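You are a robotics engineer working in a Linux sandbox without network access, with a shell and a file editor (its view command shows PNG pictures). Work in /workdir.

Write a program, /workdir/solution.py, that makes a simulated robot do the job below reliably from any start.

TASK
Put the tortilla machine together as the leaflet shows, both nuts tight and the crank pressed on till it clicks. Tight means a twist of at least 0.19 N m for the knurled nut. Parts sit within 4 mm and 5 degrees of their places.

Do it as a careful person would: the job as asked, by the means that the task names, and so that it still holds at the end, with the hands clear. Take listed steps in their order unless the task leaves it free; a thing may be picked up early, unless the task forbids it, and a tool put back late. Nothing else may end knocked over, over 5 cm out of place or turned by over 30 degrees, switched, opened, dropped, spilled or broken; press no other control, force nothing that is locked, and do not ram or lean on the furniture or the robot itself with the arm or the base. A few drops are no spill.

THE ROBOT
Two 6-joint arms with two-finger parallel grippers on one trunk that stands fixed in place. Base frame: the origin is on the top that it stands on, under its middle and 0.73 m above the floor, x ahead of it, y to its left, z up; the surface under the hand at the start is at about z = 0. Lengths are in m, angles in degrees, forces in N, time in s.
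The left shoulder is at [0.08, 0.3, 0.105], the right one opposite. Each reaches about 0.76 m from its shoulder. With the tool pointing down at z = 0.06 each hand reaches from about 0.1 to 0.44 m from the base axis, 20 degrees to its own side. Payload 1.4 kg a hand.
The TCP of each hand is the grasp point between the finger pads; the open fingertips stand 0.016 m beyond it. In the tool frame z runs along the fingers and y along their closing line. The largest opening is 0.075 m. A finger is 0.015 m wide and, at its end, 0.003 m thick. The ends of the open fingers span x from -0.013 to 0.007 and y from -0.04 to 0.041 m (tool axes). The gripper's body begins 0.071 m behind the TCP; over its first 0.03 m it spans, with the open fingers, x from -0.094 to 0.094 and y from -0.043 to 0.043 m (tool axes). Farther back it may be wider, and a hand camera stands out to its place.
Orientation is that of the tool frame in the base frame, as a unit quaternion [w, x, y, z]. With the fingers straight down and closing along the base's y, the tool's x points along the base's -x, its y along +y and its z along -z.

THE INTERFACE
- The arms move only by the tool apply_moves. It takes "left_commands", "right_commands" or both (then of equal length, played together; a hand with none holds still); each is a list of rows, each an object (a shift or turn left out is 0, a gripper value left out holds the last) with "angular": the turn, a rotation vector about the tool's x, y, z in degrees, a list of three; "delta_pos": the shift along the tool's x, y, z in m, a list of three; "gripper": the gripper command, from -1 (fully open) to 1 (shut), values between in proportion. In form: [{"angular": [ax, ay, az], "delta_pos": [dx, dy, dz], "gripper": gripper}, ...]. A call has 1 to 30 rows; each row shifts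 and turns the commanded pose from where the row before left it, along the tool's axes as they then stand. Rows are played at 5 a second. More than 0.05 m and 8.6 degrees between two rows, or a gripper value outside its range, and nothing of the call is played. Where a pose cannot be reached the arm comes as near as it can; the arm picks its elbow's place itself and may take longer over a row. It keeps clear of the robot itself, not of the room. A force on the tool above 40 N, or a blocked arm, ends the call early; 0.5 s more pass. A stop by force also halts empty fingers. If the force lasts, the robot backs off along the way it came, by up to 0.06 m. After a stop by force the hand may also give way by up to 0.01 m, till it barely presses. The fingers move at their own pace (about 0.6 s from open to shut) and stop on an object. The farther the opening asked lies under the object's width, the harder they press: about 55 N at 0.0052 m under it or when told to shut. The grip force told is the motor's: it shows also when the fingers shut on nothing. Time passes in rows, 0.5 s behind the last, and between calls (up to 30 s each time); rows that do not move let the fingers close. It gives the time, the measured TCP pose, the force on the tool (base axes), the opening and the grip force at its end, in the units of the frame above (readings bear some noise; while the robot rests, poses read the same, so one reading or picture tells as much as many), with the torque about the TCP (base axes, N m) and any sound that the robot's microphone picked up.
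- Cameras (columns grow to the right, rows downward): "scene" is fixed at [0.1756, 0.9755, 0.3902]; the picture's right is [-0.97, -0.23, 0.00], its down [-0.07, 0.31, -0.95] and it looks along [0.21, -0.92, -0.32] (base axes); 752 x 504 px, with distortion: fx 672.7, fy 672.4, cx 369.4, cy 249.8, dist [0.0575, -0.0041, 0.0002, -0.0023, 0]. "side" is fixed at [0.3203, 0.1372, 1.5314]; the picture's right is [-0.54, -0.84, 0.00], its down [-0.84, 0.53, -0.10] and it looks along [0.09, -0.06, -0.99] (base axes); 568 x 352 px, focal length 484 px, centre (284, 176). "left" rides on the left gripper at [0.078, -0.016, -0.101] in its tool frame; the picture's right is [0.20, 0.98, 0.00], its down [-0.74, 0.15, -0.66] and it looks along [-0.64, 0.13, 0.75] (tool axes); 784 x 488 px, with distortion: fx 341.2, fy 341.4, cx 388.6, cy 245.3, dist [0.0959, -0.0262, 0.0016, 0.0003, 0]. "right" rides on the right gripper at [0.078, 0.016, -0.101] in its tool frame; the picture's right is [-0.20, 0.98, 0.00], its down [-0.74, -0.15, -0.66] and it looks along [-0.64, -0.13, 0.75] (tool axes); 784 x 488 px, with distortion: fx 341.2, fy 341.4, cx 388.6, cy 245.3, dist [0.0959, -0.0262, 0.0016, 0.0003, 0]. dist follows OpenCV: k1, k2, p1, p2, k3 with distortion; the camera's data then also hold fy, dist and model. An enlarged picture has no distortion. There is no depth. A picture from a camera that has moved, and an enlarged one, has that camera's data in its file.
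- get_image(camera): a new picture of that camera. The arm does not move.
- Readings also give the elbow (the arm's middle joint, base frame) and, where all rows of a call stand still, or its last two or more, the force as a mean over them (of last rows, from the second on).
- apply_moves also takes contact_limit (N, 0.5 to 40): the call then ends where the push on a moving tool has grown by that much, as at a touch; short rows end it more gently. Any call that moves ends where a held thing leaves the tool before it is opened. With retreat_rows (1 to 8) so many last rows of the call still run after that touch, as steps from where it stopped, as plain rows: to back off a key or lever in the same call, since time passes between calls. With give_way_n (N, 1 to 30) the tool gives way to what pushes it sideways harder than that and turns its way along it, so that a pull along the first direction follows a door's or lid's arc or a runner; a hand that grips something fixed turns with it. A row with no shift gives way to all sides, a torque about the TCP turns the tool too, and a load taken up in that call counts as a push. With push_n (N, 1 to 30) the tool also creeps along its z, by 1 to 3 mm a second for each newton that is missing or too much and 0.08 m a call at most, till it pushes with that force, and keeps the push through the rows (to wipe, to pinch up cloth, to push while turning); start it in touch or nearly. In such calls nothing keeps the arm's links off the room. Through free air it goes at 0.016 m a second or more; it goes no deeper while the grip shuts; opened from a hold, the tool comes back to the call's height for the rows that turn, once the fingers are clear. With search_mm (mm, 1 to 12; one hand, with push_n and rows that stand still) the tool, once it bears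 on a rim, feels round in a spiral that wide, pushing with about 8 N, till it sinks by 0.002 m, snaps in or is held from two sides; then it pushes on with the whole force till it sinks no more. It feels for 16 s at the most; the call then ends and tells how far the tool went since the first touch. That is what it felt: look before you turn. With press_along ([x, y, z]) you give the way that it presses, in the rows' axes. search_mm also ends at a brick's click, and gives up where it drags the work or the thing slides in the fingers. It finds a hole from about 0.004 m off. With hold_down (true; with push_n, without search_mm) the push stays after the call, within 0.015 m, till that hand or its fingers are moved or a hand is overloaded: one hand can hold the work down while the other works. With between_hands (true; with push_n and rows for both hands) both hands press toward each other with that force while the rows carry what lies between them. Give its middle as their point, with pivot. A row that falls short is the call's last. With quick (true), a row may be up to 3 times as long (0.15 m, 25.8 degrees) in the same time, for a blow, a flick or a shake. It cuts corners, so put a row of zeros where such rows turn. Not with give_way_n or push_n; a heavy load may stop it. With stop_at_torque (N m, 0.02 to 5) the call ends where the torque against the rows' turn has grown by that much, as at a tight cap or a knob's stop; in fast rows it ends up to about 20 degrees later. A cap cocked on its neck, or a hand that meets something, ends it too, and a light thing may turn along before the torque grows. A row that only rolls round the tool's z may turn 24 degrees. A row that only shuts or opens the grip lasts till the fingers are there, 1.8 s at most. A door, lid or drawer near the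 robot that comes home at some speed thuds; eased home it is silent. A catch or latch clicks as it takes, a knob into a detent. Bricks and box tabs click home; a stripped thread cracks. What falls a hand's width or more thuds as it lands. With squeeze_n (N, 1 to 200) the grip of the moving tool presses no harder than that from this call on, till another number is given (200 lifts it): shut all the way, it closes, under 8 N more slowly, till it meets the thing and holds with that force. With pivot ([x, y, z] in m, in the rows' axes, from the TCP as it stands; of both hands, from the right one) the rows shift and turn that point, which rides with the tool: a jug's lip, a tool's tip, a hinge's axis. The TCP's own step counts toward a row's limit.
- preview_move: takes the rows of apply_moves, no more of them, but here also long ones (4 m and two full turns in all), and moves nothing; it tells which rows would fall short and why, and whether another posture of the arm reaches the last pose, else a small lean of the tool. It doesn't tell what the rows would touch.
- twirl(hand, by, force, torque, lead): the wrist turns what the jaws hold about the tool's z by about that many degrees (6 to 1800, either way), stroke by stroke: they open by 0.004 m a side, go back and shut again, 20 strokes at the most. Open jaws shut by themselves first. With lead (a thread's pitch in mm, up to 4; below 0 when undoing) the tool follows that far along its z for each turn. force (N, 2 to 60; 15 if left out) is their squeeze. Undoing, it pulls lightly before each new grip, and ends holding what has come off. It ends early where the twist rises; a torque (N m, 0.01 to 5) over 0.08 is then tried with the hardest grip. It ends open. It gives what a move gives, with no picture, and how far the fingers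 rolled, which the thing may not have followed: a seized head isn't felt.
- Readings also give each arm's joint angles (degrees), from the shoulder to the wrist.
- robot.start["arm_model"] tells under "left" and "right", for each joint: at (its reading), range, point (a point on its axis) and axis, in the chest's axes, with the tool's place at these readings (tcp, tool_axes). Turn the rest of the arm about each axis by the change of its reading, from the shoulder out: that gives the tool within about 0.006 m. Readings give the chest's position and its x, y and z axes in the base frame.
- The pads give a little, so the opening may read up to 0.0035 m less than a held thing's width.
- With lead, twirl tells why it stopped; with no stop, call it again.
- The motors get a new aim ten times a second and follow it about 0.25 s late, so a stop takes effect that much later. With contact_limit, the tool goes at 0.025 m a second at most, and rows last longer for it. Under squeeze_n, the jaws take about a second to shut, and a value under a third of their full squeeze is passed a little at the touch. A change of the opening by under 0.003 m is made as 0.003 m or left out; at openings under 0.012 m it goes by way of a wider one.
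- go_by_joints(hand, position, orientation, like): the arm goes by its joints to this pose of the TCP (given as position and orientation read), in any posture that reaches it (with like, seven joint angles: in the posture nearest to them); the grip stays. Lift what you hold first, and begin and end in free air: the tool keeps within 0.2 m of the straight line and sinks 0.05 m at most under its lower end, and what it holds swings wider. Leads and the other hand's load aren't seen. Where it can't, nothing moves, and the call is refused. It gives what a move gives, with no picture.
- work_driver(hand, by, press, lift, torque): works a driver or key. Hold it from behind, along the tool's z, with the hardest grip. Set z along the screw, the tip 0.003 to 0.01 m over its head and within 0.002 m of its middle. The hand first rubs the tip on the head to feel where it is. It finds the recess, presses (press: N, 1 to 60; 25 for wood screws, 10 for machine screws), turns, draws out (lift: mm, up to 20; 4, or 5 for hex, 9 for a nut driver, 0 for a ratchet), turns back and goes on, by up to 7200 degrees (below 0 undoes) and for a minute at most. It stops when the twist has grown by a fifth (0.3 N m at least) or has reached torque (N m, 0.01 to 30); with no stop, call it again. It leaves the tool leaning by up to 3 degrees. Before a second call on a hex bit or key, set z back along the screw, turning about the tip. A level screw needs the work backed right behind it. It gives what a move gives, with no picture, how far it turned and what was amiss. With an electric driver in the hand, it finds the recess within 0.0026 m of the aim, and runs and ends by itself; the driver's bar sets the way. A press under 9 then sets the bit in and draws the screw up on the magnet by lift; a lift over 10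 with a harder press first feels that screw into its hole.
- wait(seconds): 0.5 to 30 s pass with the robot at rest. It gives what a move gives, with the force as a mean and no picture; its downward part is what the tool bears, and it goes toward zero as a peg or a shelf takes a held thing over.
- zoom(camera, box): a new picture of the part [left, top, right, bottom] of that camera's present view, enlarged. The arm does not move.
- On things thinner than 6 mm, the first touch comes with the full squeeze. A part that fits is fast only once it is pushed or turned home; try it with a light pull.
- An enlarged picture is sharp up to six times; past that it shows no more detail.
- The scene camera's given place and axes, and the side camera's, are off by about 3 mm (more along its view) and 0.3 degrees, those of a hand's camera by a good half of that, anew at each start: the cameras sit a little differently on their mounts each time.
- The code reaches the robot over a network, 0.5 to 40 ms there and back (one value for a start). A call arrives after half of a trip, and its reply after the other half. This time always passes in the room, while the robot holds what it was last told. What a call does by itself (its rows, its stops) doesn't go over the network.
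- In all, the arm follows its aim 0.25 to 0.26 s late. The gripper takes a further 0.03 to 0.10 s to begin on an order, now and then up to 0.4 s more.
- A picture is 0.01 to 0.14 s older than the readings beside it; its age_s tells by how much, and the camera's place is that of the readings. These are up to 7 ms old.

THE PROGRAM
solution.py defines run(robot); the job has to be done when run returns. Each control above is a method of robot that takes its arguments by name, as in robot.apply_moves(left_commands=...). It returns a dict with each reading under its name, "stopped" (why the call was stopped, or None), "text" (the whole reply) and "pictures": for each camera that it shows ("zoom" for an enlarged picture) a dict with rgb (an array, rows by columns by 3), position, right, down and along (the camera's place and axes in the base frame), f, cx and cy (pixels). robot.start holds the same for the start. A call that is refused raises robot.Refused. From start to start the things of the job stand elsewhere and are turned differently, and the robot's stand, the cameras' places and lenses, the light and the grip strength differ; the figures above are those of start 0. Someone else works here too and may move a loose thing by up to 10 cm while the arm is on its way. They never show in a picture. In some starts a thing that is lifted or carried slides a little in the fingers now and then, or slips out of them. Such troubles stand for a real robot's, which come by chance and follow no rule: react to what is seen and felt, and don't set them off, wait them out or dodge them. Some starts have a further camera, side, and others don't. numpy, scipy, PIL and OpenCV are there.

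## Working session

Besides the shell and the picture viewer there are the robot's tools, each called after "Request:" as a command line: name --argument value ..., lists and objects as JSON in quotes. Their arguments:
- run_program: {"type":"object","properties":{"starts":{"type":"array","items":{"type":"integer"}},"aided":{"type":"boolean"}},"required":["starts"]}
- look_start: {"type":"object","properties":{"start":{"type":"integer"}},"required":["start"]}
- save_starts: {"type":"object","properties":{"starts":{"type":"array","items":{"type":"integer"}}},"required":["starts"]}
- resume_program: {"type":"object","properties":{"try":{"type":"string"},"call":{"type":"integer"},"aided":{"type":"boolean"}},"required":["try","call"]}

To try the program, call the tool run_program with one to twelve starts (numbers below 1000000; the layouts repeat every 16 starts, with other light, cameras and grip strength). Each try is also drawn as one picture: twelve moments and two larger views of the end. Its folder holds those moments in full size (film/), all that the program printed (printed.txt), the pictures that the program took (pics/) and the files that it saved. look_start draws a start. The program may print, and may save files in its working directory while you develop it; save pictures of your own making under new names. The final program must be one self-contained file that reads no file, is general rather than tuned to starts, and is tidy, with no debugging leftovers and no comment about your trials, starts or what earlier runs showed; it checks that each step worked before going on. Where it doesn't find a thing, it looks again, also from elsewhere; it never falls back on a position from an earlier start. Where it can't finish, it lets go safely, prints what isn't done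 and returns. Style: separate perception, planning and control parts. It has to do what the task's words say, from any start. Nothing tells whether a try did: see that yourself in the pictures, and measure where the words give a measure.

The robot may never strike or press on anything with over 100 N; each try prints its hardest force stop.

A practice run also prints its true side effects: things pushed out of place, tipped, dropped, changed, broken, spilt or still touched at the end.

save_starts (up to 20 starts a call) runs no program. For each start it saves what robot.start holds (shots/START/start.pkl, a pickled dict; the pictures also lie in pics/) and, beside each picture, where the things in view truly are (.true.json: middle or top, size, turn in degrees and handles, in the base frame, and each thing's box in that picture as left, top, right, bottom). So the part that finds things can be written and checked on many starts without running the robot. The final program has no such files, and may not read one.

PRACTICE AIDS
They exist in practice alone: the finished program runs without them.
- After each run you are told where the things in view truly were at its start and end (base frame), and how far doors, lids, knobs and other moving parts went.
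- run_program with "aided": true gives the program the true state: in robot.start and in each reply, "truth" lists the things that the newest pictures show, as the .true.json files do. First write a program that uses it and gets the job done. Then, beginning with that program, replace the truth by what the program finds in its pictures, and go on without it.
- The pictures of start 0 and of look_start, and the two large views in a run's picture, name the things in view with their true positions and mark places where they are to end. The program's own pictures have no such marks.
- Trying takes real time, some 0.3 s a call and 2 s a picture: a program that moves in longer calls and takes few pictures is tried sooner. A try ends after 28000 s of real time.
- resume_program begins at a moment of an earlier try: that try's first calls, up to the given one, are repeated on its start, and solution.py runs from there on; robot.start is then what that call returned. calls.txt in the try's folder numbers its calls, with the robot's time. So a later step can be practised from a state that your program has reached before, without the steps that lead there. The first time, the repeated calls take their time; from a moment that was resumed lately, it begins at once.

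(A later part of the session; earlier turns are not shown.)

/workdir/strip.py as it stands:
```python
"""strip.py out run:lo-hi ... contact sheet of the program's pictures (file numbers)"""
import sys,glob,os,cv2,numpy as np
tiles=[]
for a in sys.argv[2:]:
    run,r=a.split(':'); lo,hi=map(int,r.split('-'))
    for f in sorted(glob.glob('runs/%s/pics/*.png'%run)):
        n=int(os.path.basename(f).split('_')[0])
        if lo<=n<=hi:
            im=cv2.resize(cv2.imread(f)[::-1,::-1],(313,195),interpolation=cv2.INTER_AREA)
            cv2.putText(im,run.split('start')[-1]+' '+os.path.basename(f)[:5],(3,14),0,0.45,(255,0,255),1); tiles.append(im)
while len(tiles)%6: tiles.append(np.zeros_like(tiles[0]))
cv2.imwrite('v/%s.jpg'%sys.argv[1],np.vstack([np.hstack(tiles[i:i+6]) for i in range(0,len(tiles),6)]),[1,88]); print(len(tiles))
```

View /workdir/v/162.jpg

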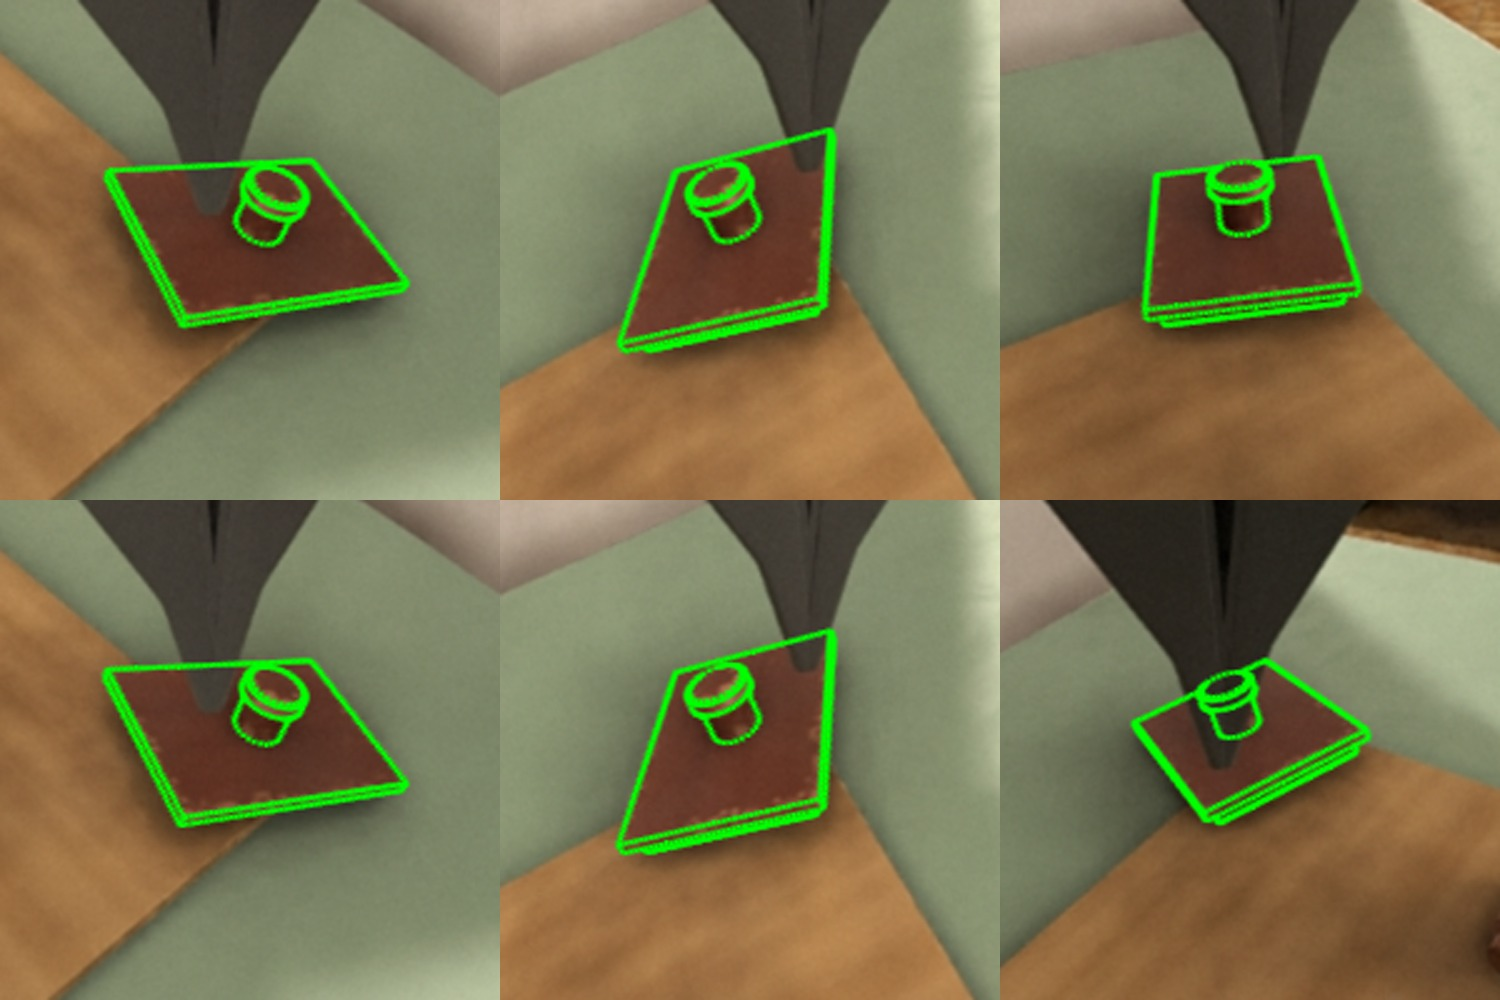

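```bash
cd /workdir && cat src/g_plan.py
```

```text
# =============================================================================
# Planning: clearance and paths
# =============================================================================

JOINT_LEVERS = np.array([5.5, 5.5, 5.5, 4.5, 4.0, 4.0]) * MM
AMPLE = 12 * MM
CAMERA = np.array([78, 0, -101]) * MM
LOOKOUTS = np.array([np.r_[yaw, reach, swing, roll] for yaw, reach, swing, roll in itertools.product(
    range(-20, 61, 10), ((-19, 110, 85), (-8, 92, 83), (8, 81, 84), (-2, 95, 68)),
    (75, 90, 105), range(-60, 61, 30))], float)


def stride(a, b):
    """About how far the hand travels between two sets of joint angles."""
    return np.linalg.norm((a - b) * JOINT_LEVERS, axis=-1)


def skin(shape, edge_count, spot_count):
    return np.vstack([points[::max(1, len(points) // count)]
                      for points, count in ((shape.points, edge_count), (shape.spots, spot_count))])


def grown(solids, margin):
    """A shape that surrounds the solids by a margin (mm)."""
    steps = margin * np.vstack([np.eye(3), -np.eye(3)])
    return Shape([Solid((solid.corners[:, None] / MM + steps).reshape(-1, 3)) for solid in solids], spacing=0.1)


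FINGERS = skin(Shape(gripper_shape(0.02).solids[1:4]), 130, 50) + [0, 0.01, 0]
CARRIAGE = skin(Shape([box((-94, 10), (-23, 0), (-71, -49))]), 36, 1)
HAND_BODY = Shape([box((-94, 10), (-43, 43), (-78, -49)), box((-95, -15), (-29, 29), (-166, -78)),
                   box((72, 98), (-31, 31), (-124, -95)), box((-15, 72), (-14, 14), (-135, -108))])
PALM = skin(HAND_BODY, 260, 160)
WRIST_BODY = Shape([box((-30, 74), (-35, 35), (-35, 38)), turned(2, [(-30, 30), (96, 30)], centre=(74, 0))])
WRIST_PARTS = skin(WRIST_BODY, 70, 110)
FOREARM_BODY = Shape([box((0, 245), (-32, 32), (28, 92))], spacing=0.1)
FOREARM_END = skin(Shape([box((150, 245), (-32, 32), (28, 92))]), 30, 20)

TRUNK = Shape([turned(2, [(0, 60), (50, 60), (108, 44)], sides=12),
               tapered([((-22, 22), (-22, 22), 108), ((-190, -146), (-22, 22), 450)])], spacing=0.1)
ARM_FOOT = Shape([turned(2, [(0, 62), (160, 62)], sides=12)], spacing=0.1)
RACK_ROOM = [(grown([solid], 10), np.ptp(solid.corners[:, 2]) > 0.1)
             for solid in RACK.shape.solids if solid.corners[:, 0].min() < -0.25]


@functools.lru_cache(maxsize=None)
def finger_room(millimetres, margin):
    return grown(gripper_at(millimetres).solids, margin)


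def hand_points(opening):
    """Points on the gripper in the tool's axes, and the extra room that each is given."""
    jaw = np.vstack([FINGERS, CARRIAGE]) - [0, opening / 2, 0]
    margins = np.r_[np.zeros(len(FINGERS)), np.full(len(CARRIAGE), 3 * MM)]
    return np.vstack([jaw, jaw * [1, -1, 1], PALM]), np.r_[margins, margins, np.full(len(PALM), 3 * MM)]


def overreach(points):
    """How far points stand out toward the back of the table, where the leaflet leans."""
    return np.max(points[:, 0] - 0.51 - 0.3 * points[:, 2])


class Space:
    """Tells how much room a hand, and what it holds, has among the known things.

    The cloths on the rack yield, so they count as hanging back by as much as the hand may brush them.
    """

    def __init__(self, world, hand, load=None, without=(), alone=False):
        self.tool = world.tools[hand]
        self.load = np.zeros((0, 3)) if load is None else carry(load.place, skin(load.kind.shape, 300, 100))
        things = [(thing.kind.shape, thing.pose) for thing in world.things
                  if thing is not load and thing not in without]
        things += [(TRUNK, np.eye(4))] + [(ARM_FOOT, shift(*arm_base(name)[:2])) for name in HANDS]
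        if world.rack is not None:
            things += [(shape, shift(x=world.brush, z=world.brush) @ world.rack if soft else world.rack)
                       for shape, soft in RACK_ROOM]
        self.things = [(shape, inverse(place), carry(place, shape.centre)) for shape, place in things]
        self.other = world.tools[other_hand(hand)]
        if not alone:
            self.add_other_arm(self.other.q, self.other.opening)

    def add_other_arm(self, q, opening, margin=0.5):
        frames = arm_frames(self.other.hand, self.other.true_joints(q))
        _, elbow, bend, _, _ = pose(self.other.offset) @ np.array(frames)
        parts = [(FOREARM_BODY, elbow), (WRIST_BODY, bend), (HAND_BODY, self.other.pose_at(q)),
                 (finger_room(round(opening / MM), margin), self.other.pose_at(q))]
        self.things += [(shape, inverse(place), carry(place, shape.centre)) for shape, place in parts]

    def points(self, q, opening):
        frames = arm_frames(self.tool.hand, self.tool.true_joints(q))
        points, margins = hand_points(opening)
        points = np.vstack([carry(frames[-1] @ self.tool.place, np.vstack([points, self.load])),
                            carry(frames[2], WRIST_PARTS), carry(frames[1], FOREARM_END)]) + self.tool.offset
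        return points, np.r_[margins, np.zeros(len(self.load)), np.full(len(WRIST_PARTS) + len(FOREARM_END), 3 * MM)]

    def room(self, q, opening, enough=-1.0):
        """The least clearance, up to AMPLE; the search ends once it is under enough."""
        points, margins = self.points(q, opening)
        least = min(AMPLE, np.min(points[:, 2] - margins))
        low, high = points.min(axis=0), points.max(axis=0)
        for shape, back, middle in self.things:
            if least < enough:
                break
            if np.linalg.norm(middle - np.clip(middle, low, high)) < shape.radius + AMPLE:
                local = carry(back, points)
                near = np.all(np.abs(local - shape.centre) < shape.half_size + least + 5 * MM, axis=1)
                if near.any():
                    least = min(least, np.min(-shape.depth(local[near]) - margins[near]))
        return least

    def overreach(self, q):
        return overreach(self.points(q, 0.04)[0])

    def roomy(self, q):
        """Whether the hand, with its fingers shut, is well clear of everything."""
        return self.overreach(q) < 0 and self.room(q, 0.0, AMPLE) >= AMPLE

    def waypoints(self, start, goal):
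        """Postures above the ends, and then at random ever wider about the way."""
        ends = self.tool.pose_at(start), self.tool.pose_at(goal)
        yield from self.tool.joints_at(np.array([shift(z=rise) @ end for rise in (0.04, 0.09) for end in ends]))
        for size in np.linspace(0.4, 2.5, 500):
            share = np.clip(DICE.uniform(-0.3, 1.3), 0, 1)
            yield start + share * (goal - start) + size * DICE.normal((0, -9, -3, -3, 0, 0), (9, 10, 12, 12, 7, 14))

    def path(self, start, goal, opening):
        """Joint angles to pass through from start to goal: two trees grow from the ends until they meet."""
        ends = [(q, self.room(q, opening) - MM) for q in (start, goal)]
        farthest = max(self.overreach(start), self.overreach(goal), 0) + 12 * MM

        def free(q):
            need = min(AMPLE - MM, *(room + 0.2 * stride(q, end) for end, room in ends))
            return self.room(q, opening, need) >= need and self.overreach(q) < farthest

        def steps(a, b):
            return np.linspace(a, b, 2 + int(stride(a, b) / (7 * MM)))[1:]

        def grow(tree, target):
            route = min(tree, key=lambda route: stride(route[-1], target))
            way = steps(route[-1], target)
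            reached = len(list(itertools.takewhile(free, way)))
            if reached == len(way) or reached > 2:
                tree.append(route + [target if reached == len(way) else way[reached * 3 // 4]])
            return reached == len(way)

        def shortened(route):
            points = [q for a, b in zip(route, route[1:]) for q in np.linspace(a, b, 3, False)] + route[-1:]
            kept = [0]
            while kept[-1] < len(points) - 1:
                kept.append(next((k for k in range(len(points) - 1, kept[-1] + 1, -1)
                                  if all(map(free, DICE.permutation(steps(points[kept[-1]], points[k]))))),
                                 kept[-1] + 1))
            return [points[k] for k in kept]

        trees = [[start]], [[goal]]
        if all(map(free, DICE.permutation(steps(start, goal)))):
            return [goal]
        for count, target in enumerate(self.waypoints(start, goal)):
            near, far = trees[count % 2], trees[1 - count % 2]
            size = len(near)
            if slack(target) > 3:
                grow(near, target)
            if len(near) > size and grow(far, near[-1][-1]):
                return shortened(shortened(trees[1][-1] + trees[0][-1][-2::-1])[::-1])[1:]
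        raise Trouble(f"no free way for the {self.tool.hand} hand")


def blindness(world, hand, q, point):
    """How poorly a point is seen from those joint angles."""
    ray = carry(inverse(world.tools[hand].pose_at(q) @ world.cameras[hand].place), point)
    return np.linalg.norm(ray) + 0.4 * np.linalg.norm(unit(ray) - unit([0, -0.3, 1]))


def viewpoints(world, point):
    """Hands and joint angles from which a point on the table is seen, the best first and all well apart."""
    eyes = []
    for hand, q in sorted(itertools.product(HANDS, LOOKOUTS),
                          key=lambda view: blindness(world, *view, point * [1, 1, 0]) + DICE.uniform(0, 0.03)):
        eye = carry(world.tools[hand].pose_at(q), CAMERA)
        if all(np.linalg.norm(eye - other) > 0.08 for other in eyes) and Space(world, hand, alone=True).roomy(q):
            eyes.append(eye)
            yield hand, q


def visibility(world, hand, q, thing):
    """How much of a thing's edges a hand's camera would see from those joint angles, and how large."""
    tools = {name: tool.pose_at(q if name == hand else tool.q) for name, tool in world.tools.items()}
    camera = tools[hand] @ world.cameras[hand].place
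    points = carry(thing.pose, skin(thing.kind.shape, 80, 1))
    rays = carry(inverse(camera), points)
    shown = np.all(np.abs(rays[:, :2]) < rays[:, 2:] * [0.95, 0.6], axis=1)
    covers = [(gripper_at(0 if name == hand else 30), place) for name, place in tools.items()]
    for shape, place in covers + [(other.kind.shape, other.pose) for other in world.things if other is not thing]:
        back = inverse(place)
        shown[shown] = ~shape.hides(carry(back, camera[:3, 3]), carry(back, points[shown]))
    return np.sum(1 / np.linalg.norm(rays[shown], axis=1))


def choose_lookout(world, hand, thing):
    """Joint angles from which an idle hand sees a thing well and keeps to its side of the other arm, or None."""
    side, busy, space = side_of(hand), world.tools[other_hand(hand)], Space(world, hand)
    border = np.max(side * Space(world, busy.hand, world.load(busy.hand)).points(busy.q, busy.opening)[0][:, 1])
    scores = [visibility(world, hand, q, thing) for q in LOOKOUTS]
    for score, q in sorted(zip(scores, LOOKOUTS), key=first, reverse=True):
        if score > 0 and np.min(side * space.points(q, 0.0)[0][:, 1]) > border + 25 * MM and space.roomy(q):
            return q
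    return None


# =============================================================================
# Planning: grips
# =============================================================================

class Grip:
    """The tool's pose in a part's axes, and the part's width there."""

    def __init__(self, place, width, cost):
        self.place, self.width, self.cost = place, width, cost


def pinches(point, across, width, depth, cost=0.0):
    """Grips from all sides on a point (mm), closing along a direction, the tips that far past the point."""
    across = unit(across)
    aside = unit(np.cross(across, EY if abs(across[1]) < 0.9 else EX))
    for sign, angle in itertools.product(SIDES, range(0, 360, 10)):
        axes = np.c_[aside, sign * across, np.cross(aside, sign * across)]
        yield Grip(pose(np.array(point) * MM, axes) @ turn(y=angle) @ at(2, 0, depth - 15.5), width * MM, cost)


def round_pinches(point, axis, width, depth, cost=0.0):
    for angle in range(0, 180, 12):
        yield from pinches(point, turn(*angle * np.eye(3)[axis])[:3, 0], width, depth, cost)


def past_the_end(grips, x):
    """Grips near one end of a plate; dearer are those whose camera does not look past that end and down along it."""
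    for grip in grips:
        camera = carry(grip.place, CAMERA) / MM
        grip.cost += 0 if camera[0] * np.sign(x) > 95 and camera[2] > 150 else 6
        yield grip


def clear_of_part(kind, grip, opening, room):
    points, margins = hand_points(opening)
    points = carry(grip.place, points)
    near = np.all(np.abs(points - kind.shape.centre) < kind.shape.half_size + 4 * MM, axis=1)
    return np.min(-kind.shape.depth(points[near]) - margins[near], initial=1) > room


def usable(kind, sets):
    grips = itertools.chain(*sets.get("roller" if kind in (WHITE, BLUE) else kind.name, list)())
    return [grip for grip in grips if clear_of_part(kind, grip, grip.width + 4 * MM, 0.8 * MM)]


@functools.lru_cache(maxsize=None)
def grips_of(kind):
    """The grips in which a part can be built in."""
    return usable(kind, {
        "roller": lambda: [round_pinches((0, 5, 0), 1, 46, 11), round_pinches((0, 5, 0), 1, 46, 6, 0.6)],
        "bearing bar": lambda: [pinches((x, 0, 22.8), EY, 18, depth, abs(x) / 20 + (8 - depth) / 5)
                                for x in (0, -14, 14, -36, 36) for depth in (8, 5)],
        "nut": lambda: [round_pinches((0, 0, 10), 2, 24.8, 5)],
        "gear guard": lambda: [past_the_end(pinches((x, -4, 96.8), EY, 12, depth, (11 - depth) / 8), x)
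                               for x in (-36, 36) for depth in (11, 7)],
        "hopper": lambda: [pinches((0, side * 49.55, 44), EY, 3, 9, 0.3) for side in SIDES]
        + [pinches((side * 35.4, y, 44), EX, 3, 9, abs(y) / 30) for side in SIDES for y in (0, -18, 18)],
        "lid": lambda: [round_pinches((0, 0, 29.5), 2, 25.4, 8)],
        "slide": lambda: [pinches((-59, 0, 21), EY, 38.4, 7), pinches((-59, 0, 22), EX, 5.8, 9)],
        "crank": lambda: [pinches((x, -22.8, 0), EY, 4.8, 5.5, (x - 21.5) / 5) for x in (21.5, 24)],
    })


@functools.lru_cache(maxsize=None)
def lifting_grips_of(kind):
    """The grips in which a part that has fallen over, or lies hemmed in, can at least be lifted."""
    return grips_of(kind) + usable(kind, {
        "roller": lambda: [pinches(carry(turn(y=angle), (0, 81.75, 16)), EY, 7.5, 7) for angle in range(0, 360, 30)],
        "bearing bar": lambda: [pinches((side * 23.5, 0, 8), across, width, 4)
                                for side in SIDES for across, width in ((EX, 9.9), (EY, 11.3))]
        + [pinches((side * 41, 0, 22.8), EZ, 7.8, 5) for side in SIDES],
        "nut": lambda: [round_pinches((0, 0, 10), 2, 24.8, 2.5)],
        "gear guard": lambda: [pinches((x, -6, 96.85), EZ, 3.5, depth, (3 - depth) / 2)
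                               for x in (-25, 0, 25) for depth in (3, 1.5, 0)]
        + [pinches((x, 0, z), EY, 4, 7) for x in (-47, 0, 47) for z in (6, 45, 85)],
        "hopper": lambda: [pinches((side * 40, y, 9.5), EX, 10, 1, abs(y) / 30) for side in SIDES for y in (-56, 56)],
< truncated lines 289-350 >
....mean(axis=0) - arm_base(tool.hand), EZ))
    for angle in np.linspace(most, 0, 5):
        tipped = turn(*angle * axis) @ poses
        tipped[:, :3, 3] += pivots - carry(turn(*angle * axis), pivots)
        good = slack(tool.joints_at(tipped)) > 3
        out[good] = tipped[good]
    return out


def posture_costs(tool, poses):
    """Joint angles for tool poses, and a cost for nearness to the joints' limits and for leaning."""
    q = tool.joints_at(poses)
    margin = slack(q)
    lean = np.degrees(np.arccos(np.clip(-poses[..., 2, 2], -1, 1)))
    camera_height = (poses @ [0.097, 0, -0.095, 1])[..., 2]
    cost = (lean / 45) ** 2 + 2 * ramp(margin, 14, 2) ** 2 + 2 * ramp(q[..., 2], 45, 15) ** 2
    return q, np.where((margin > 2) & (camera_height > 12 * MM) & (lean < 85), cost, np.inf)


def flatness(poses):
    """A cost for tool poses from which the camera looks straight down, and so shows heights and tilts poorly."""
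    return 1.5 * ramp(np.degrees(np.arccos(np.clip(poses[..., 2, :3] @ unit(CAMERA), -1, 1))), 28, 10)


def crowding(room, least=0.7 * MM):
    return np.inf if room < least else 3 * ramp(room, 7 * MM, 0) ** 2 + 3 * ramp(room, 2.5 * MM, 0)


class Grasp:
    """A hand and a grip with which a part can be taken and brought to a seat."""

    NEAR, BACK, LIFT, SPARE = 16 * MM, 45 * MM, 28 * MM, 14 * MM

    def __init__(self, hand, grip, variant, release, cost, meeting=None):
        self.hand, self.grip, self.variant, self.release, self.cost = hand, grip, variant, release, cost
        self.meeting, self.failures, self.attitude = meeting, 0, np.eye(4)

    @property
    def opening(self):
        return self.grip.width and self.grip.width + self.SPARE

    def held_at(self, opening):
        """Whether fingers that are told to shut, and stand that far apart, still hold the part."""
        return opening > max(self.grip.width - 5 * MM, 0.3 * self.grip.width)

    def poses(self, tool, thing):
        return taking_poses(tool, thing.pose, self.grip.place[None], thing.held)[0]

    def in_part_axes(self, cov):
        """A covariance given about the tool's axes, in those of the part held."""
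        return adjoint(self.grip.place) @ cov @ adjoint(self.grip.place).T


def taking_poses(tool, part, places, in_the_air):
    """For each grip, the tool's poses on the part, near it, back from it for a look, and with the part lifted."""
    points, origin, lift = (part @ places)[:, :3, 3], part[:3, 3], 0.0 if in_the_air else Grasp.LIFT
    tools = leaned(tool, part @ places, points, 6)
    return np.stack([tools, leaned(tool, tools @ shift(z=-Grasp.NEAR), origin, 4),
                     leaned(tool, tools @ shift(z=-Grasp.BACK), points, 16),
                     leaned(tool, shift(z=lift) @ tools, origin + lift * EZ, 8)], axis=1)


def taking_postures(tool, thing, grips, shunned):
    """For each grip, the joint angles of its taking poses, and a cost that does not yet count the room."""
    places = np.array([grip.place for grip in grips])
    poses = taking_poses(tool, thing.pose, places, thing.held)
    joints, costs = posture_costs(tool, poses)
    askew = np.degrees(np.linalg.norm((poses[:, 0] - thing.pose @ places)[:, :3, 1], axis=1))
    own = [grip.cost + 3 * ((tool.hand, grip) in shunned) for grip in grips]
    return joints, own + 0.8 * askew + np.maximum(costs[:, 0], 0.5 * costs.max(axis=1))


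def seating_postures(tool, frame, seat, grips, costs):
    """The grips (by number) and variants in which a hand reaches a seat, each with its cost added to the one given."""
    places, some = np.array([grip.place for grip in grips]), np.flatnonzero(np.isfinite(costs))
    for variant, extra in seat.variants:
        goals = np.array([seat.pose(frame, variant, height) for height in (0, seat.stops[0])]) @ places[some, None]
        totals = costs[some] + extra + posture_costs(tool, goals)[1].max(axis=1) + flatness(goals[:, 0])
        yield from ((total, tool.hand, k, variant) for total, k in zip(totals, some) if np.isfinite(total))


def taking_cost(space, grip, joints):
    cost = 0.0
    for q, opening in [(q, grip.width and grip.width + Grasp.SPARE) for q in joints] + [(joints[0], grip.width)]:
        cost = max(cost, crowding(space.room(q, opening, 0)))
        if cost == np.inf:
            return cost
    return cost + ramp(max(space.overreach(q) for q in joints[[0, 3]]), 0, 0.1) * 6


def leaving_cost(space, seat, grip, tool):
    """The cost of letting go at the seat, and how far short of it that has to be."""
    best, hover = (np.inf, 0.0), space.tool.joints_at(pose(seat.way_out * seat.stops[0]) @ tool)
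    if space.room(hover, grip.width, 3 * MM) < 3 * MM:
        return best
    for release in np.arange(seat.early[0], seat.early[1] + 0.1 * MM, 1.5 * MM):
        there = pose(seat.way_out * release) @ tool
        poses = np.array([there, pose(seat.way_out * 8 * MM) @ there,
                          there @ shift(z=-10 * MM), there @ shift(z=-25 * MM)])
        cost = 0.0
        for q in space.tool.joints_at(poses):
            cost = max(cost, crowding(space.room(q, grip.width + 4 * MM, 0)) if slack(q) > 0 else np.inf)
            if cost == np.inf:
                break
        best = min(best, (cost + (release - seat.early[0]) / (4 * MM), release))
        if cost < 0.4:
            break
    return best


def choose_grasp(world, thing, seat, grips=None, shunned=()):
    """The cheapest way to take a thing where it lies and bring it to a seat, or None."""
    grips, frame = grips or grips_of(thing.kind), world.all(FRAME)[0]
    options, spaces, taking = [], {}, {}
    for hand, tool in world.tools.items():
        if thing.parent is not tool:
            spaces[hand] = Space(world, hand, without=[thing], alone=not thing.held)
            taking[hand], costs = taking_postures(tool, thing, grips, shunned)
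            options += seating_postures(tool, frame, seat, grips, costs)
    best, taken, tests = Grasp(None, None, None, 0.0, np.inf), {}, 0
    for total, hand, k, variant in sorted(options, key=first):
        if total > best.cost or tests > (500 if best.hand else 2500):
            break
        if (hand, k) not in taken:
            taken[hand, k] = taking_cost(spaces[hand], grips[k], taking[hand][k])
            tests += 1
        total += taken[hand, k]
        if total < best.cost:
            extra, release = leaving_cost(Space(world, hand, without=[thing], alone=True), seat, grips[k],
                                          seat.pose(frame, variant) @ grips[k].place)
            tests += 1
            if total + extra < best.cost:
                best = Grasp(hand, grips[k], variant, release, total + extra)
    return best if best.hand else None


def passable(options, more_cost, count=40):
    """A mixed handful of the cheaper options, as pairs of cost and grip number, that a further cost leaves possible."""
    options = sorted(options, key=lambda option: option[0] + DICE.uniform(0, 3))[:300]
    totals = ((cost + more_cost(*rest), rest[0]) for cost, _, *rest in options)
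    return list(itertools.islice((total for total in totals if np.isfinite(total[0])), count))


def holding_costs(tool, meetings, grip):
    """The cost of each of a part's poses in the air for a hand that comes from its own side to hold it there."""
    poses = (meetings @ grip.place)[:, None] @ np.array([np.eye(4), shift(z=-Grasp.BACK)])
    return np.where(side_of(tool.hand) * poses[:, 0, 1, 2] < -0.2, posture_costs(tool, poses)[1].max(axis=1), np.inf)


def meeting_cost(world, thing, meeting, grips):
    """How crowded it is when both hands, each in its grip, hold a thing at that pose or draw back from it."""
    cost = 0.0
    for hand, tool in world.tools.items():
        space, other = Space(world, hand, without=[thing], alone=True), grips[other_hand(hand)]
        space.add_other_arm(space.other.joints_at(meeting @ other.place), other.width, margin=2)
        poses = taking_poses(tool, meeting, grips[hand].place[None], True)[0]
        cost += taking_cost(space, grips[hand], tool.joints_at(poses))
    return cost


def choose_relay(world, thing, seat, grips, shunned):
    """A grasp that lifts a thing, with a pose in the air from which the other hand can bring it to a seat, or None."""
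    frame, finals, options = world.all(FRAME)[0], grips_of(thing.kind), []
    meetings = np.array([pose(DICE.uniform((0.22, -0.08, 0.22), (0.34, 0.08, 0.28)), axes)
                         @ pose(-thing.kind.shape.centre)
                         for axes in Rotation.from_quat(DICE.normal(size=(1200, 4))).as_matrix()])
    for hand in HANDS:
        giver, taker = world.tools[hand], world.tools[other_hand(hand)]
        here, there = (Space(world, tool.hand, without=[thing], alone=True) for tool in (giver, taker))
        joints, costs = taking_postures(giver, thing, grips, shunned)
        lifts = passable([(costs[k], hand, k) for k in np.flatnonzero(np.isfinite(costs))],
                         lambda k: taking_cost(here, grips[k], joints[k]))
        puts = lifts and passable(
            seating_postures(taker, frame, seat, finals, np.array([grip.cost for grip in finals])),
            lambda k, way: leaving_cost(there, seat, finals[k], seat.pose(frame, way) @ finals[k].place)[0])
        gives = [(cost + holding_costs(giver, meetings, grips[k]), grips[k]) for cost, k in lifts]
        takes = [(cost + holding_costs(taker, meetings, finals[k]), finals[k]) for cost, k in puts]
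        options += [(np.min(give + take), hand, meetings[np.argmin(give + take)], {hand: lift, taker.hand: final})
                    for (give, lift), (take, final) in itertools.product(gives, takes)]
    best = Grasp(None, None, None, 0.0, np.inf)
    for total, hand, meeting, pair in sorted(options, key=first)[:900]:
        if total < best.cost:
            total += meeting_cost(world, thing, meeting, pair)
        if total < best.cost:
            best = Grasp(hand, pair[hand], np.eye(4), 0.0, total, meeting)
    return best if best.hand else None


def choose_put(world, thing, seat, grasp):
    """The cheapest way to leave a thing that is already held at a seat, or None."""
    frame, tool, hold = world.all(FRAME)[0], world.tools[grasp.hand], inverse(thing.place)
    space, options = Space(world, grasp.hand, without=[thing], alone=True), []
    for variant, extra in seat.variants:
        goals = np.array([seat.pose(frame, variant, height) for height in (0, seat.stops[0])]) @ hold
        cost = extra + posture_costs(tool, goals)[1].max()
        if np.isfinite(cost):
            extra, release = leaving_cost(space, seat, grasp.grip, goals[0])
            options.append(Grasp(grasp.hand, grasp.grip, variant, release, cost + extra))
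    return min((option for option in options if np.isfinite(option.cost)), key=lambda option: option.cost, default=None)


def widest_arc(space, nut, grip):
    """The turns of a nut's pose (degrees, clockwise) over the widest arc that a hand can follow in that grip."""
    angles = np.arange(180, -180, -6)
    joints = space.tool.joints_at(np.array([nut @ turn(z=angle) @ grip.place for angle in angles]))
    good = np.array([slack(q) > 5 and space.room(q, grip.width + 6 * MM, 0) > 0.5 * MM for q in joints])
    groups = itertools.groupby(range(2 * len(angles)), lambda k: good[k % len(angles)])
    runs = [list(run) for fine, run in groups if fine]
    return 180 - 6 * np.array(max(runs, key=len, default=[])[:29])


def choose_stroke(world, nut):
    """The hand, the grip and the arc for turning a nut that stands on its stud."""
    options = []
    for hand, lean in itertools.product(HANDS, (14, 22, 30)):
        grip = Grip(at(z=12.3) @ turn(y=180 - lean) @ at(2.8, 0, -10.5), 24.8 * MM, lean / 3)
        arc = widest_arc(Space(world, hand, without=[nut], alone=True), upright(nut.pose, nut.pose[2, 3]), grip)
        options.append((grip.cost - 6 * len(arc), hand, grip, arc))
    return min(options, key=first)[1:]


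def lay_by(world, thing, stand=None, rest=None):
    """A seat where a part can be set down: its empty stand, or the bare table, best as it will lie in the machine."""
    frame, kind, spots = world.all(FRAME)[0], thing.kind, []
    if stand is not None and stand.parent is None:
        return Seat(stand.kind.name, kind, inverse(frame.pose) @ stand.pose, (42, 29), early=(4.5, 6), play=4)
    others = [(other.kind.shape, inverse(other.pose)) for other in world.things if other is not thing]
    for x, y in itertools.product(np.arange(0.15, 0.47, 0.03), np.arange(-0.2, 0.21, 0.05)):
        for yaw in range(-180, 180, 30):
            place = shift(x, y) @ turn(z=yaw) @ (kind.rests[0] if rest is None else rest)
            points = carry(place, skin(kind.shape, 40, 20)) * [1, 1, 0] + [0, 0, 4 * MM]
            if all(shape.depth(carry(back, points)).max() < -18 * MM for shape, back in others):
                askew = min(gap(turn(z=yaw), same)[1] for same in kind.same) if kind is not NUT else 0
                spots.append((inverse(frame.pose) @ place, askew / 20 + 8 * abs(x - 0.18)))
    return Seat("free spot", kind, np.eye(4), (30, 16), early=(0, 12),
                variants=sorted(spots, key=lambda spot: spot[1])[:90], play=16, aim=10)


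def spins(axis, angles, cost):
    return [(turn(*angle * np.eye(3)[axis]), cost(angle)) for angle in angles]


def leaflet():
    """The seats in the leaflet's order.

    Nuts, slide and crank are first set down short of their homes. Both bars are nudged the same way
    against their studs, which spaces their holes like the hopper's pins.
    """
    rolled = spins(1, range(-180, 180, 15), lambda angle: min(abs(angle) / 6, 5))
    turned_nut = spins(2, range(0, 360, 15), lambda angle: 0.0)
    swung = spins(1, range(-30, 211, 15), lambda angle: abs(angle - 90) / 90)
    white = Seat("white roller", WHITE, at(SLOT_X, 0, AXLE_Z), (58, 31), variants=rolled)
    blue = Seat("blue roller", BLUE, at(-SLOT_X, 0, AXLE_Z), (58, 31), early=(0, 7.5), variants=rolled)
    bars = [Seat("bearing bar", BAR, at(0, side * WALL_Y, WALL_TOP - 18.9), (34, 22.5), early=(0, 4.5),
                 nudge=-3.6 * EY) for side in SIDES]
    nuts = [Seat("nut", NUT, at(0, side * WALL_Y, BAR_TOP + 6.4), (17, 7), variants=turned_nut, home=-6.4 * EZ,
                 short=0.9) for side in SIDES[::-1]]
    guard = Seat("gear guard", GUARD, at(0, 95, 11.8), (52, 41.5), early=(12, 18), play=3)
    hopper = Seat("hopper", HOPPER, at(0, 0, BAR_TOP - 7.5), (26, 11), bearers=bars)
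    lid = Seat("lid", LID, at(0, 0, BAR_TOP + 37.4), (21, 10), bearers=[hopper])
    slide = Seat("slide", SLIDE, at(-50, 0, 11.8), (80, 68), way_out=(-1, 0, 0.12), early=(0, 12),
                 home=46.2 * EX, play=3.5)
    crank = Seat("crank", CRANK, at(SLOT_X, -88, AXLE_Z), (30, 17), way_out=-EY, variants=swung, home=2 * EY,
                 bearers=[white], play=3.5, aim=0.6, snaps=True)
    return [white, blue, *bars, *nuts, guard, hopper, lid, slide, crank]
```

```bash
cd /workdir && cat src/c_kin.py | sed -n 1,140p; ls runs/053_start157/pics/*.png | tail -60 | xargs -n1 basename | tr '\n' ' '; python strip.py a 053_start157:255-300
```

```text
# =============================================================================
# Models: the arms
# =============================================================================

LIMITS = np.array([[-148, 148], [-88, 118], [2, 175], [-88, 88], [2, 178], [-118, 118]], float)
COMPLIANCE = np.array([0.72, 0.72, 0.72, 5.7, 5.7, 5.7])  # degrees per N m
UPPER_ARM, FOREARM, WRIST, TOOL = 0.264, (0.245, 0.06), 0.074, (0.044, 0.0, 0.1663)


def side_of(hand):
    return 1 if hand == "left" else -1


def other_hand(hand):
    return HANDS[hand == HANDS[0]]


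def arm_base(hand):
    return np.array([0.06, 0.3 * side_of(hand), 0.105])


def arm_frames(hand, q):
    """Poses of shoulder, elbow, the two wrist joints and the tool at joint angles q (degrees)."""
    side = side_of(hand)
    shoulder = pose(arm_base(hand)) @ turn(z=-side * q[0]) @ shift(0.02) @ turn(y=q[1])
    elbow = shoulder @ shift(z=UPPER_ARM) @ turn(y=q[2] - 90)
    bend = elbow @ shift(FOREARM[0], 0, FOREARM[1]) @ turn(y=q[3])
    swivel = bend @ shift(WRIST) @ turn(z=side * (q[4] - 90)) @ turn(y=90)
    return shoulder, elbow, bend, swivel, swivel @ turn(z=-side * q[5]) @ shift(*TOOL)


def forward(hand, q):
    return arm_frames(hand, q)[-1]


def joints_for(hand, tools):
    """Joint angles (degrees) for one tool pose or a stack of them; NaN where out of reach."""
    side, axes = side_of(hand), tools[..., :3, :3]
    wrist = tools[..., :3, 3] - axes @ TOOL - arm_base(hand)
    yaw = np.arctan2(wrist[..., 1], wrist[..., 0])
    cos, sin = np.cos(yaw)[..., None], np.sin(yaw)[..., None]
    ahead = cos * axes[..., 0, :] + sin * axes[..., 1, :]
    across, up = cos * axes[..., 1, :] - sin * axes[..., 0, :], axes[..., 2, :]
    dip = np.arctan2(-up[..., 2], ahead[..., 2])
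    reach = np.hypot(wrist[..., 0], wrist[..., 1]) - 0.02 - WRIST * np.cos(dip)
    height = wrist[..., 2] + WRIST * np.sin(dip)
    far = np.hypot(reach, height)
    corner = (UPPER_ARM ** 2 + far ** 2 - np.hypot(*FOREARM) ** 2) / (2 * UPPER_ARM * far)
    lean = np.arctan2(reach, height) - np.arccos(np.where(np.abs(corner) < 0.995, corner, np.nan))
    slope = (np.arctan2(UPPER_ARM * np.cos(lean) - height, reach - UPPER_ARM * np.sin(lean))
             + np.arctan2(FOREARM[1], FOREARM[0]))
    normal = np.sin(dip)[..., None] * ahead + np.cos(dip)[..., None] * up
    roll = np.arctan2(normal[..., 1], -normal[..., 0])
    swing = np.arcsin(np.clip(across[..., 2], -1, 1))
    return np.degrees(np.stack([-side * yaw, lean, slope - lean + np.pi / 2, dip - slope,
                                np.pi / 2 + side * swing, -side * roll], axis=-1))


def slack(q):
    """Degrees left to the nearest joint limit."""
    return np.nan_to_num(np.minimum(q - LIMITS[:, 0], LIMITS[:, 1] - q).min(axis=-1), nan=-99.0)


def joint_twists(hand, q):
    """The tool's twist, in its own axes, for one degree of each joint."""
    back = inverse(forward(hand, q))
    return np.array([to_twist(back @ forward(hand, q + 0.01 * step)) * 100 for step in np.eye(6)]).T


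def yielding(hand, q, point, force):
    """How far (degrees) the joints give way to a force, in the base's axes, on a point in the tool's axes."""
    local = forward(hand, q)[:3, :3].T @ force
    return COMPLIANCE * np.degrees(np.r_[local, np.cross(point, local)] @ joint_twists(hand, q))


def bending(q):
    """How the joints' offsets and their sag under the links' weight add to the angles read."""
    lean, slope, dip = np.moveaxis(np.radians(np.cumsum(q[..., 1:4], axis=-1) - [0, 104, 90]), -1, 0)
    out = np.zeros(q.shape + (11,))
    out[..., :6] = np.eye(6)
    out[..., 1, 6] = np.sin(lean)
    out[..., 1, 7] = out[..., 2, 8] = np.cos(slope)
    out[..., 2, 9] = out[..., 3, 10] = np.cos(dip)
    return out


def read_pose(reading, hand):
    w, x, y, z = reading[hand + "_orientation"]
    return pose(reading[hand + "_position"], Rotation.from_quat([x, y, z, w]).as_matrix())


def camera_pose(picture):
    left, _, right = np.linalg.svd(np.c_[picture["right"], picture["down"], picture["along"]])
    return pose(picture["position"], left @ right)
215_left.png 218_left.png 222_left.png 231_left.png 239_left.png 248_left.png 251_left.png 254_left.png 258_left.png 269_left.png 271_left.png 273_left.png 275_left.png 277_left.png 280_left.png 282_left.png 285_right.png 288_left.png 291_left.png 293_left.png 295_left.png 298_right.png 302_left.png 304_left.png 306_left.png 308_left.png 311_right.png 315_left.png 317_left.png 319_left.png 321_left.png 323_left.png 325_left.png 328_left.png 330_left.png 333_right.png 336_left.png 338_left.png 341_left.png 343_left.png 346_right.png 349_left.png 351_left.png 354_left.png 356_left.png 358_left.png 360_left.png 362_left.png 364_left.png 368_right.png 371_left.png 373_left.png 375_left.png 377_left.png 380_right.png 384_left.png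 386_left.png 388_left.png 390_left.png 393_right.png 18
```

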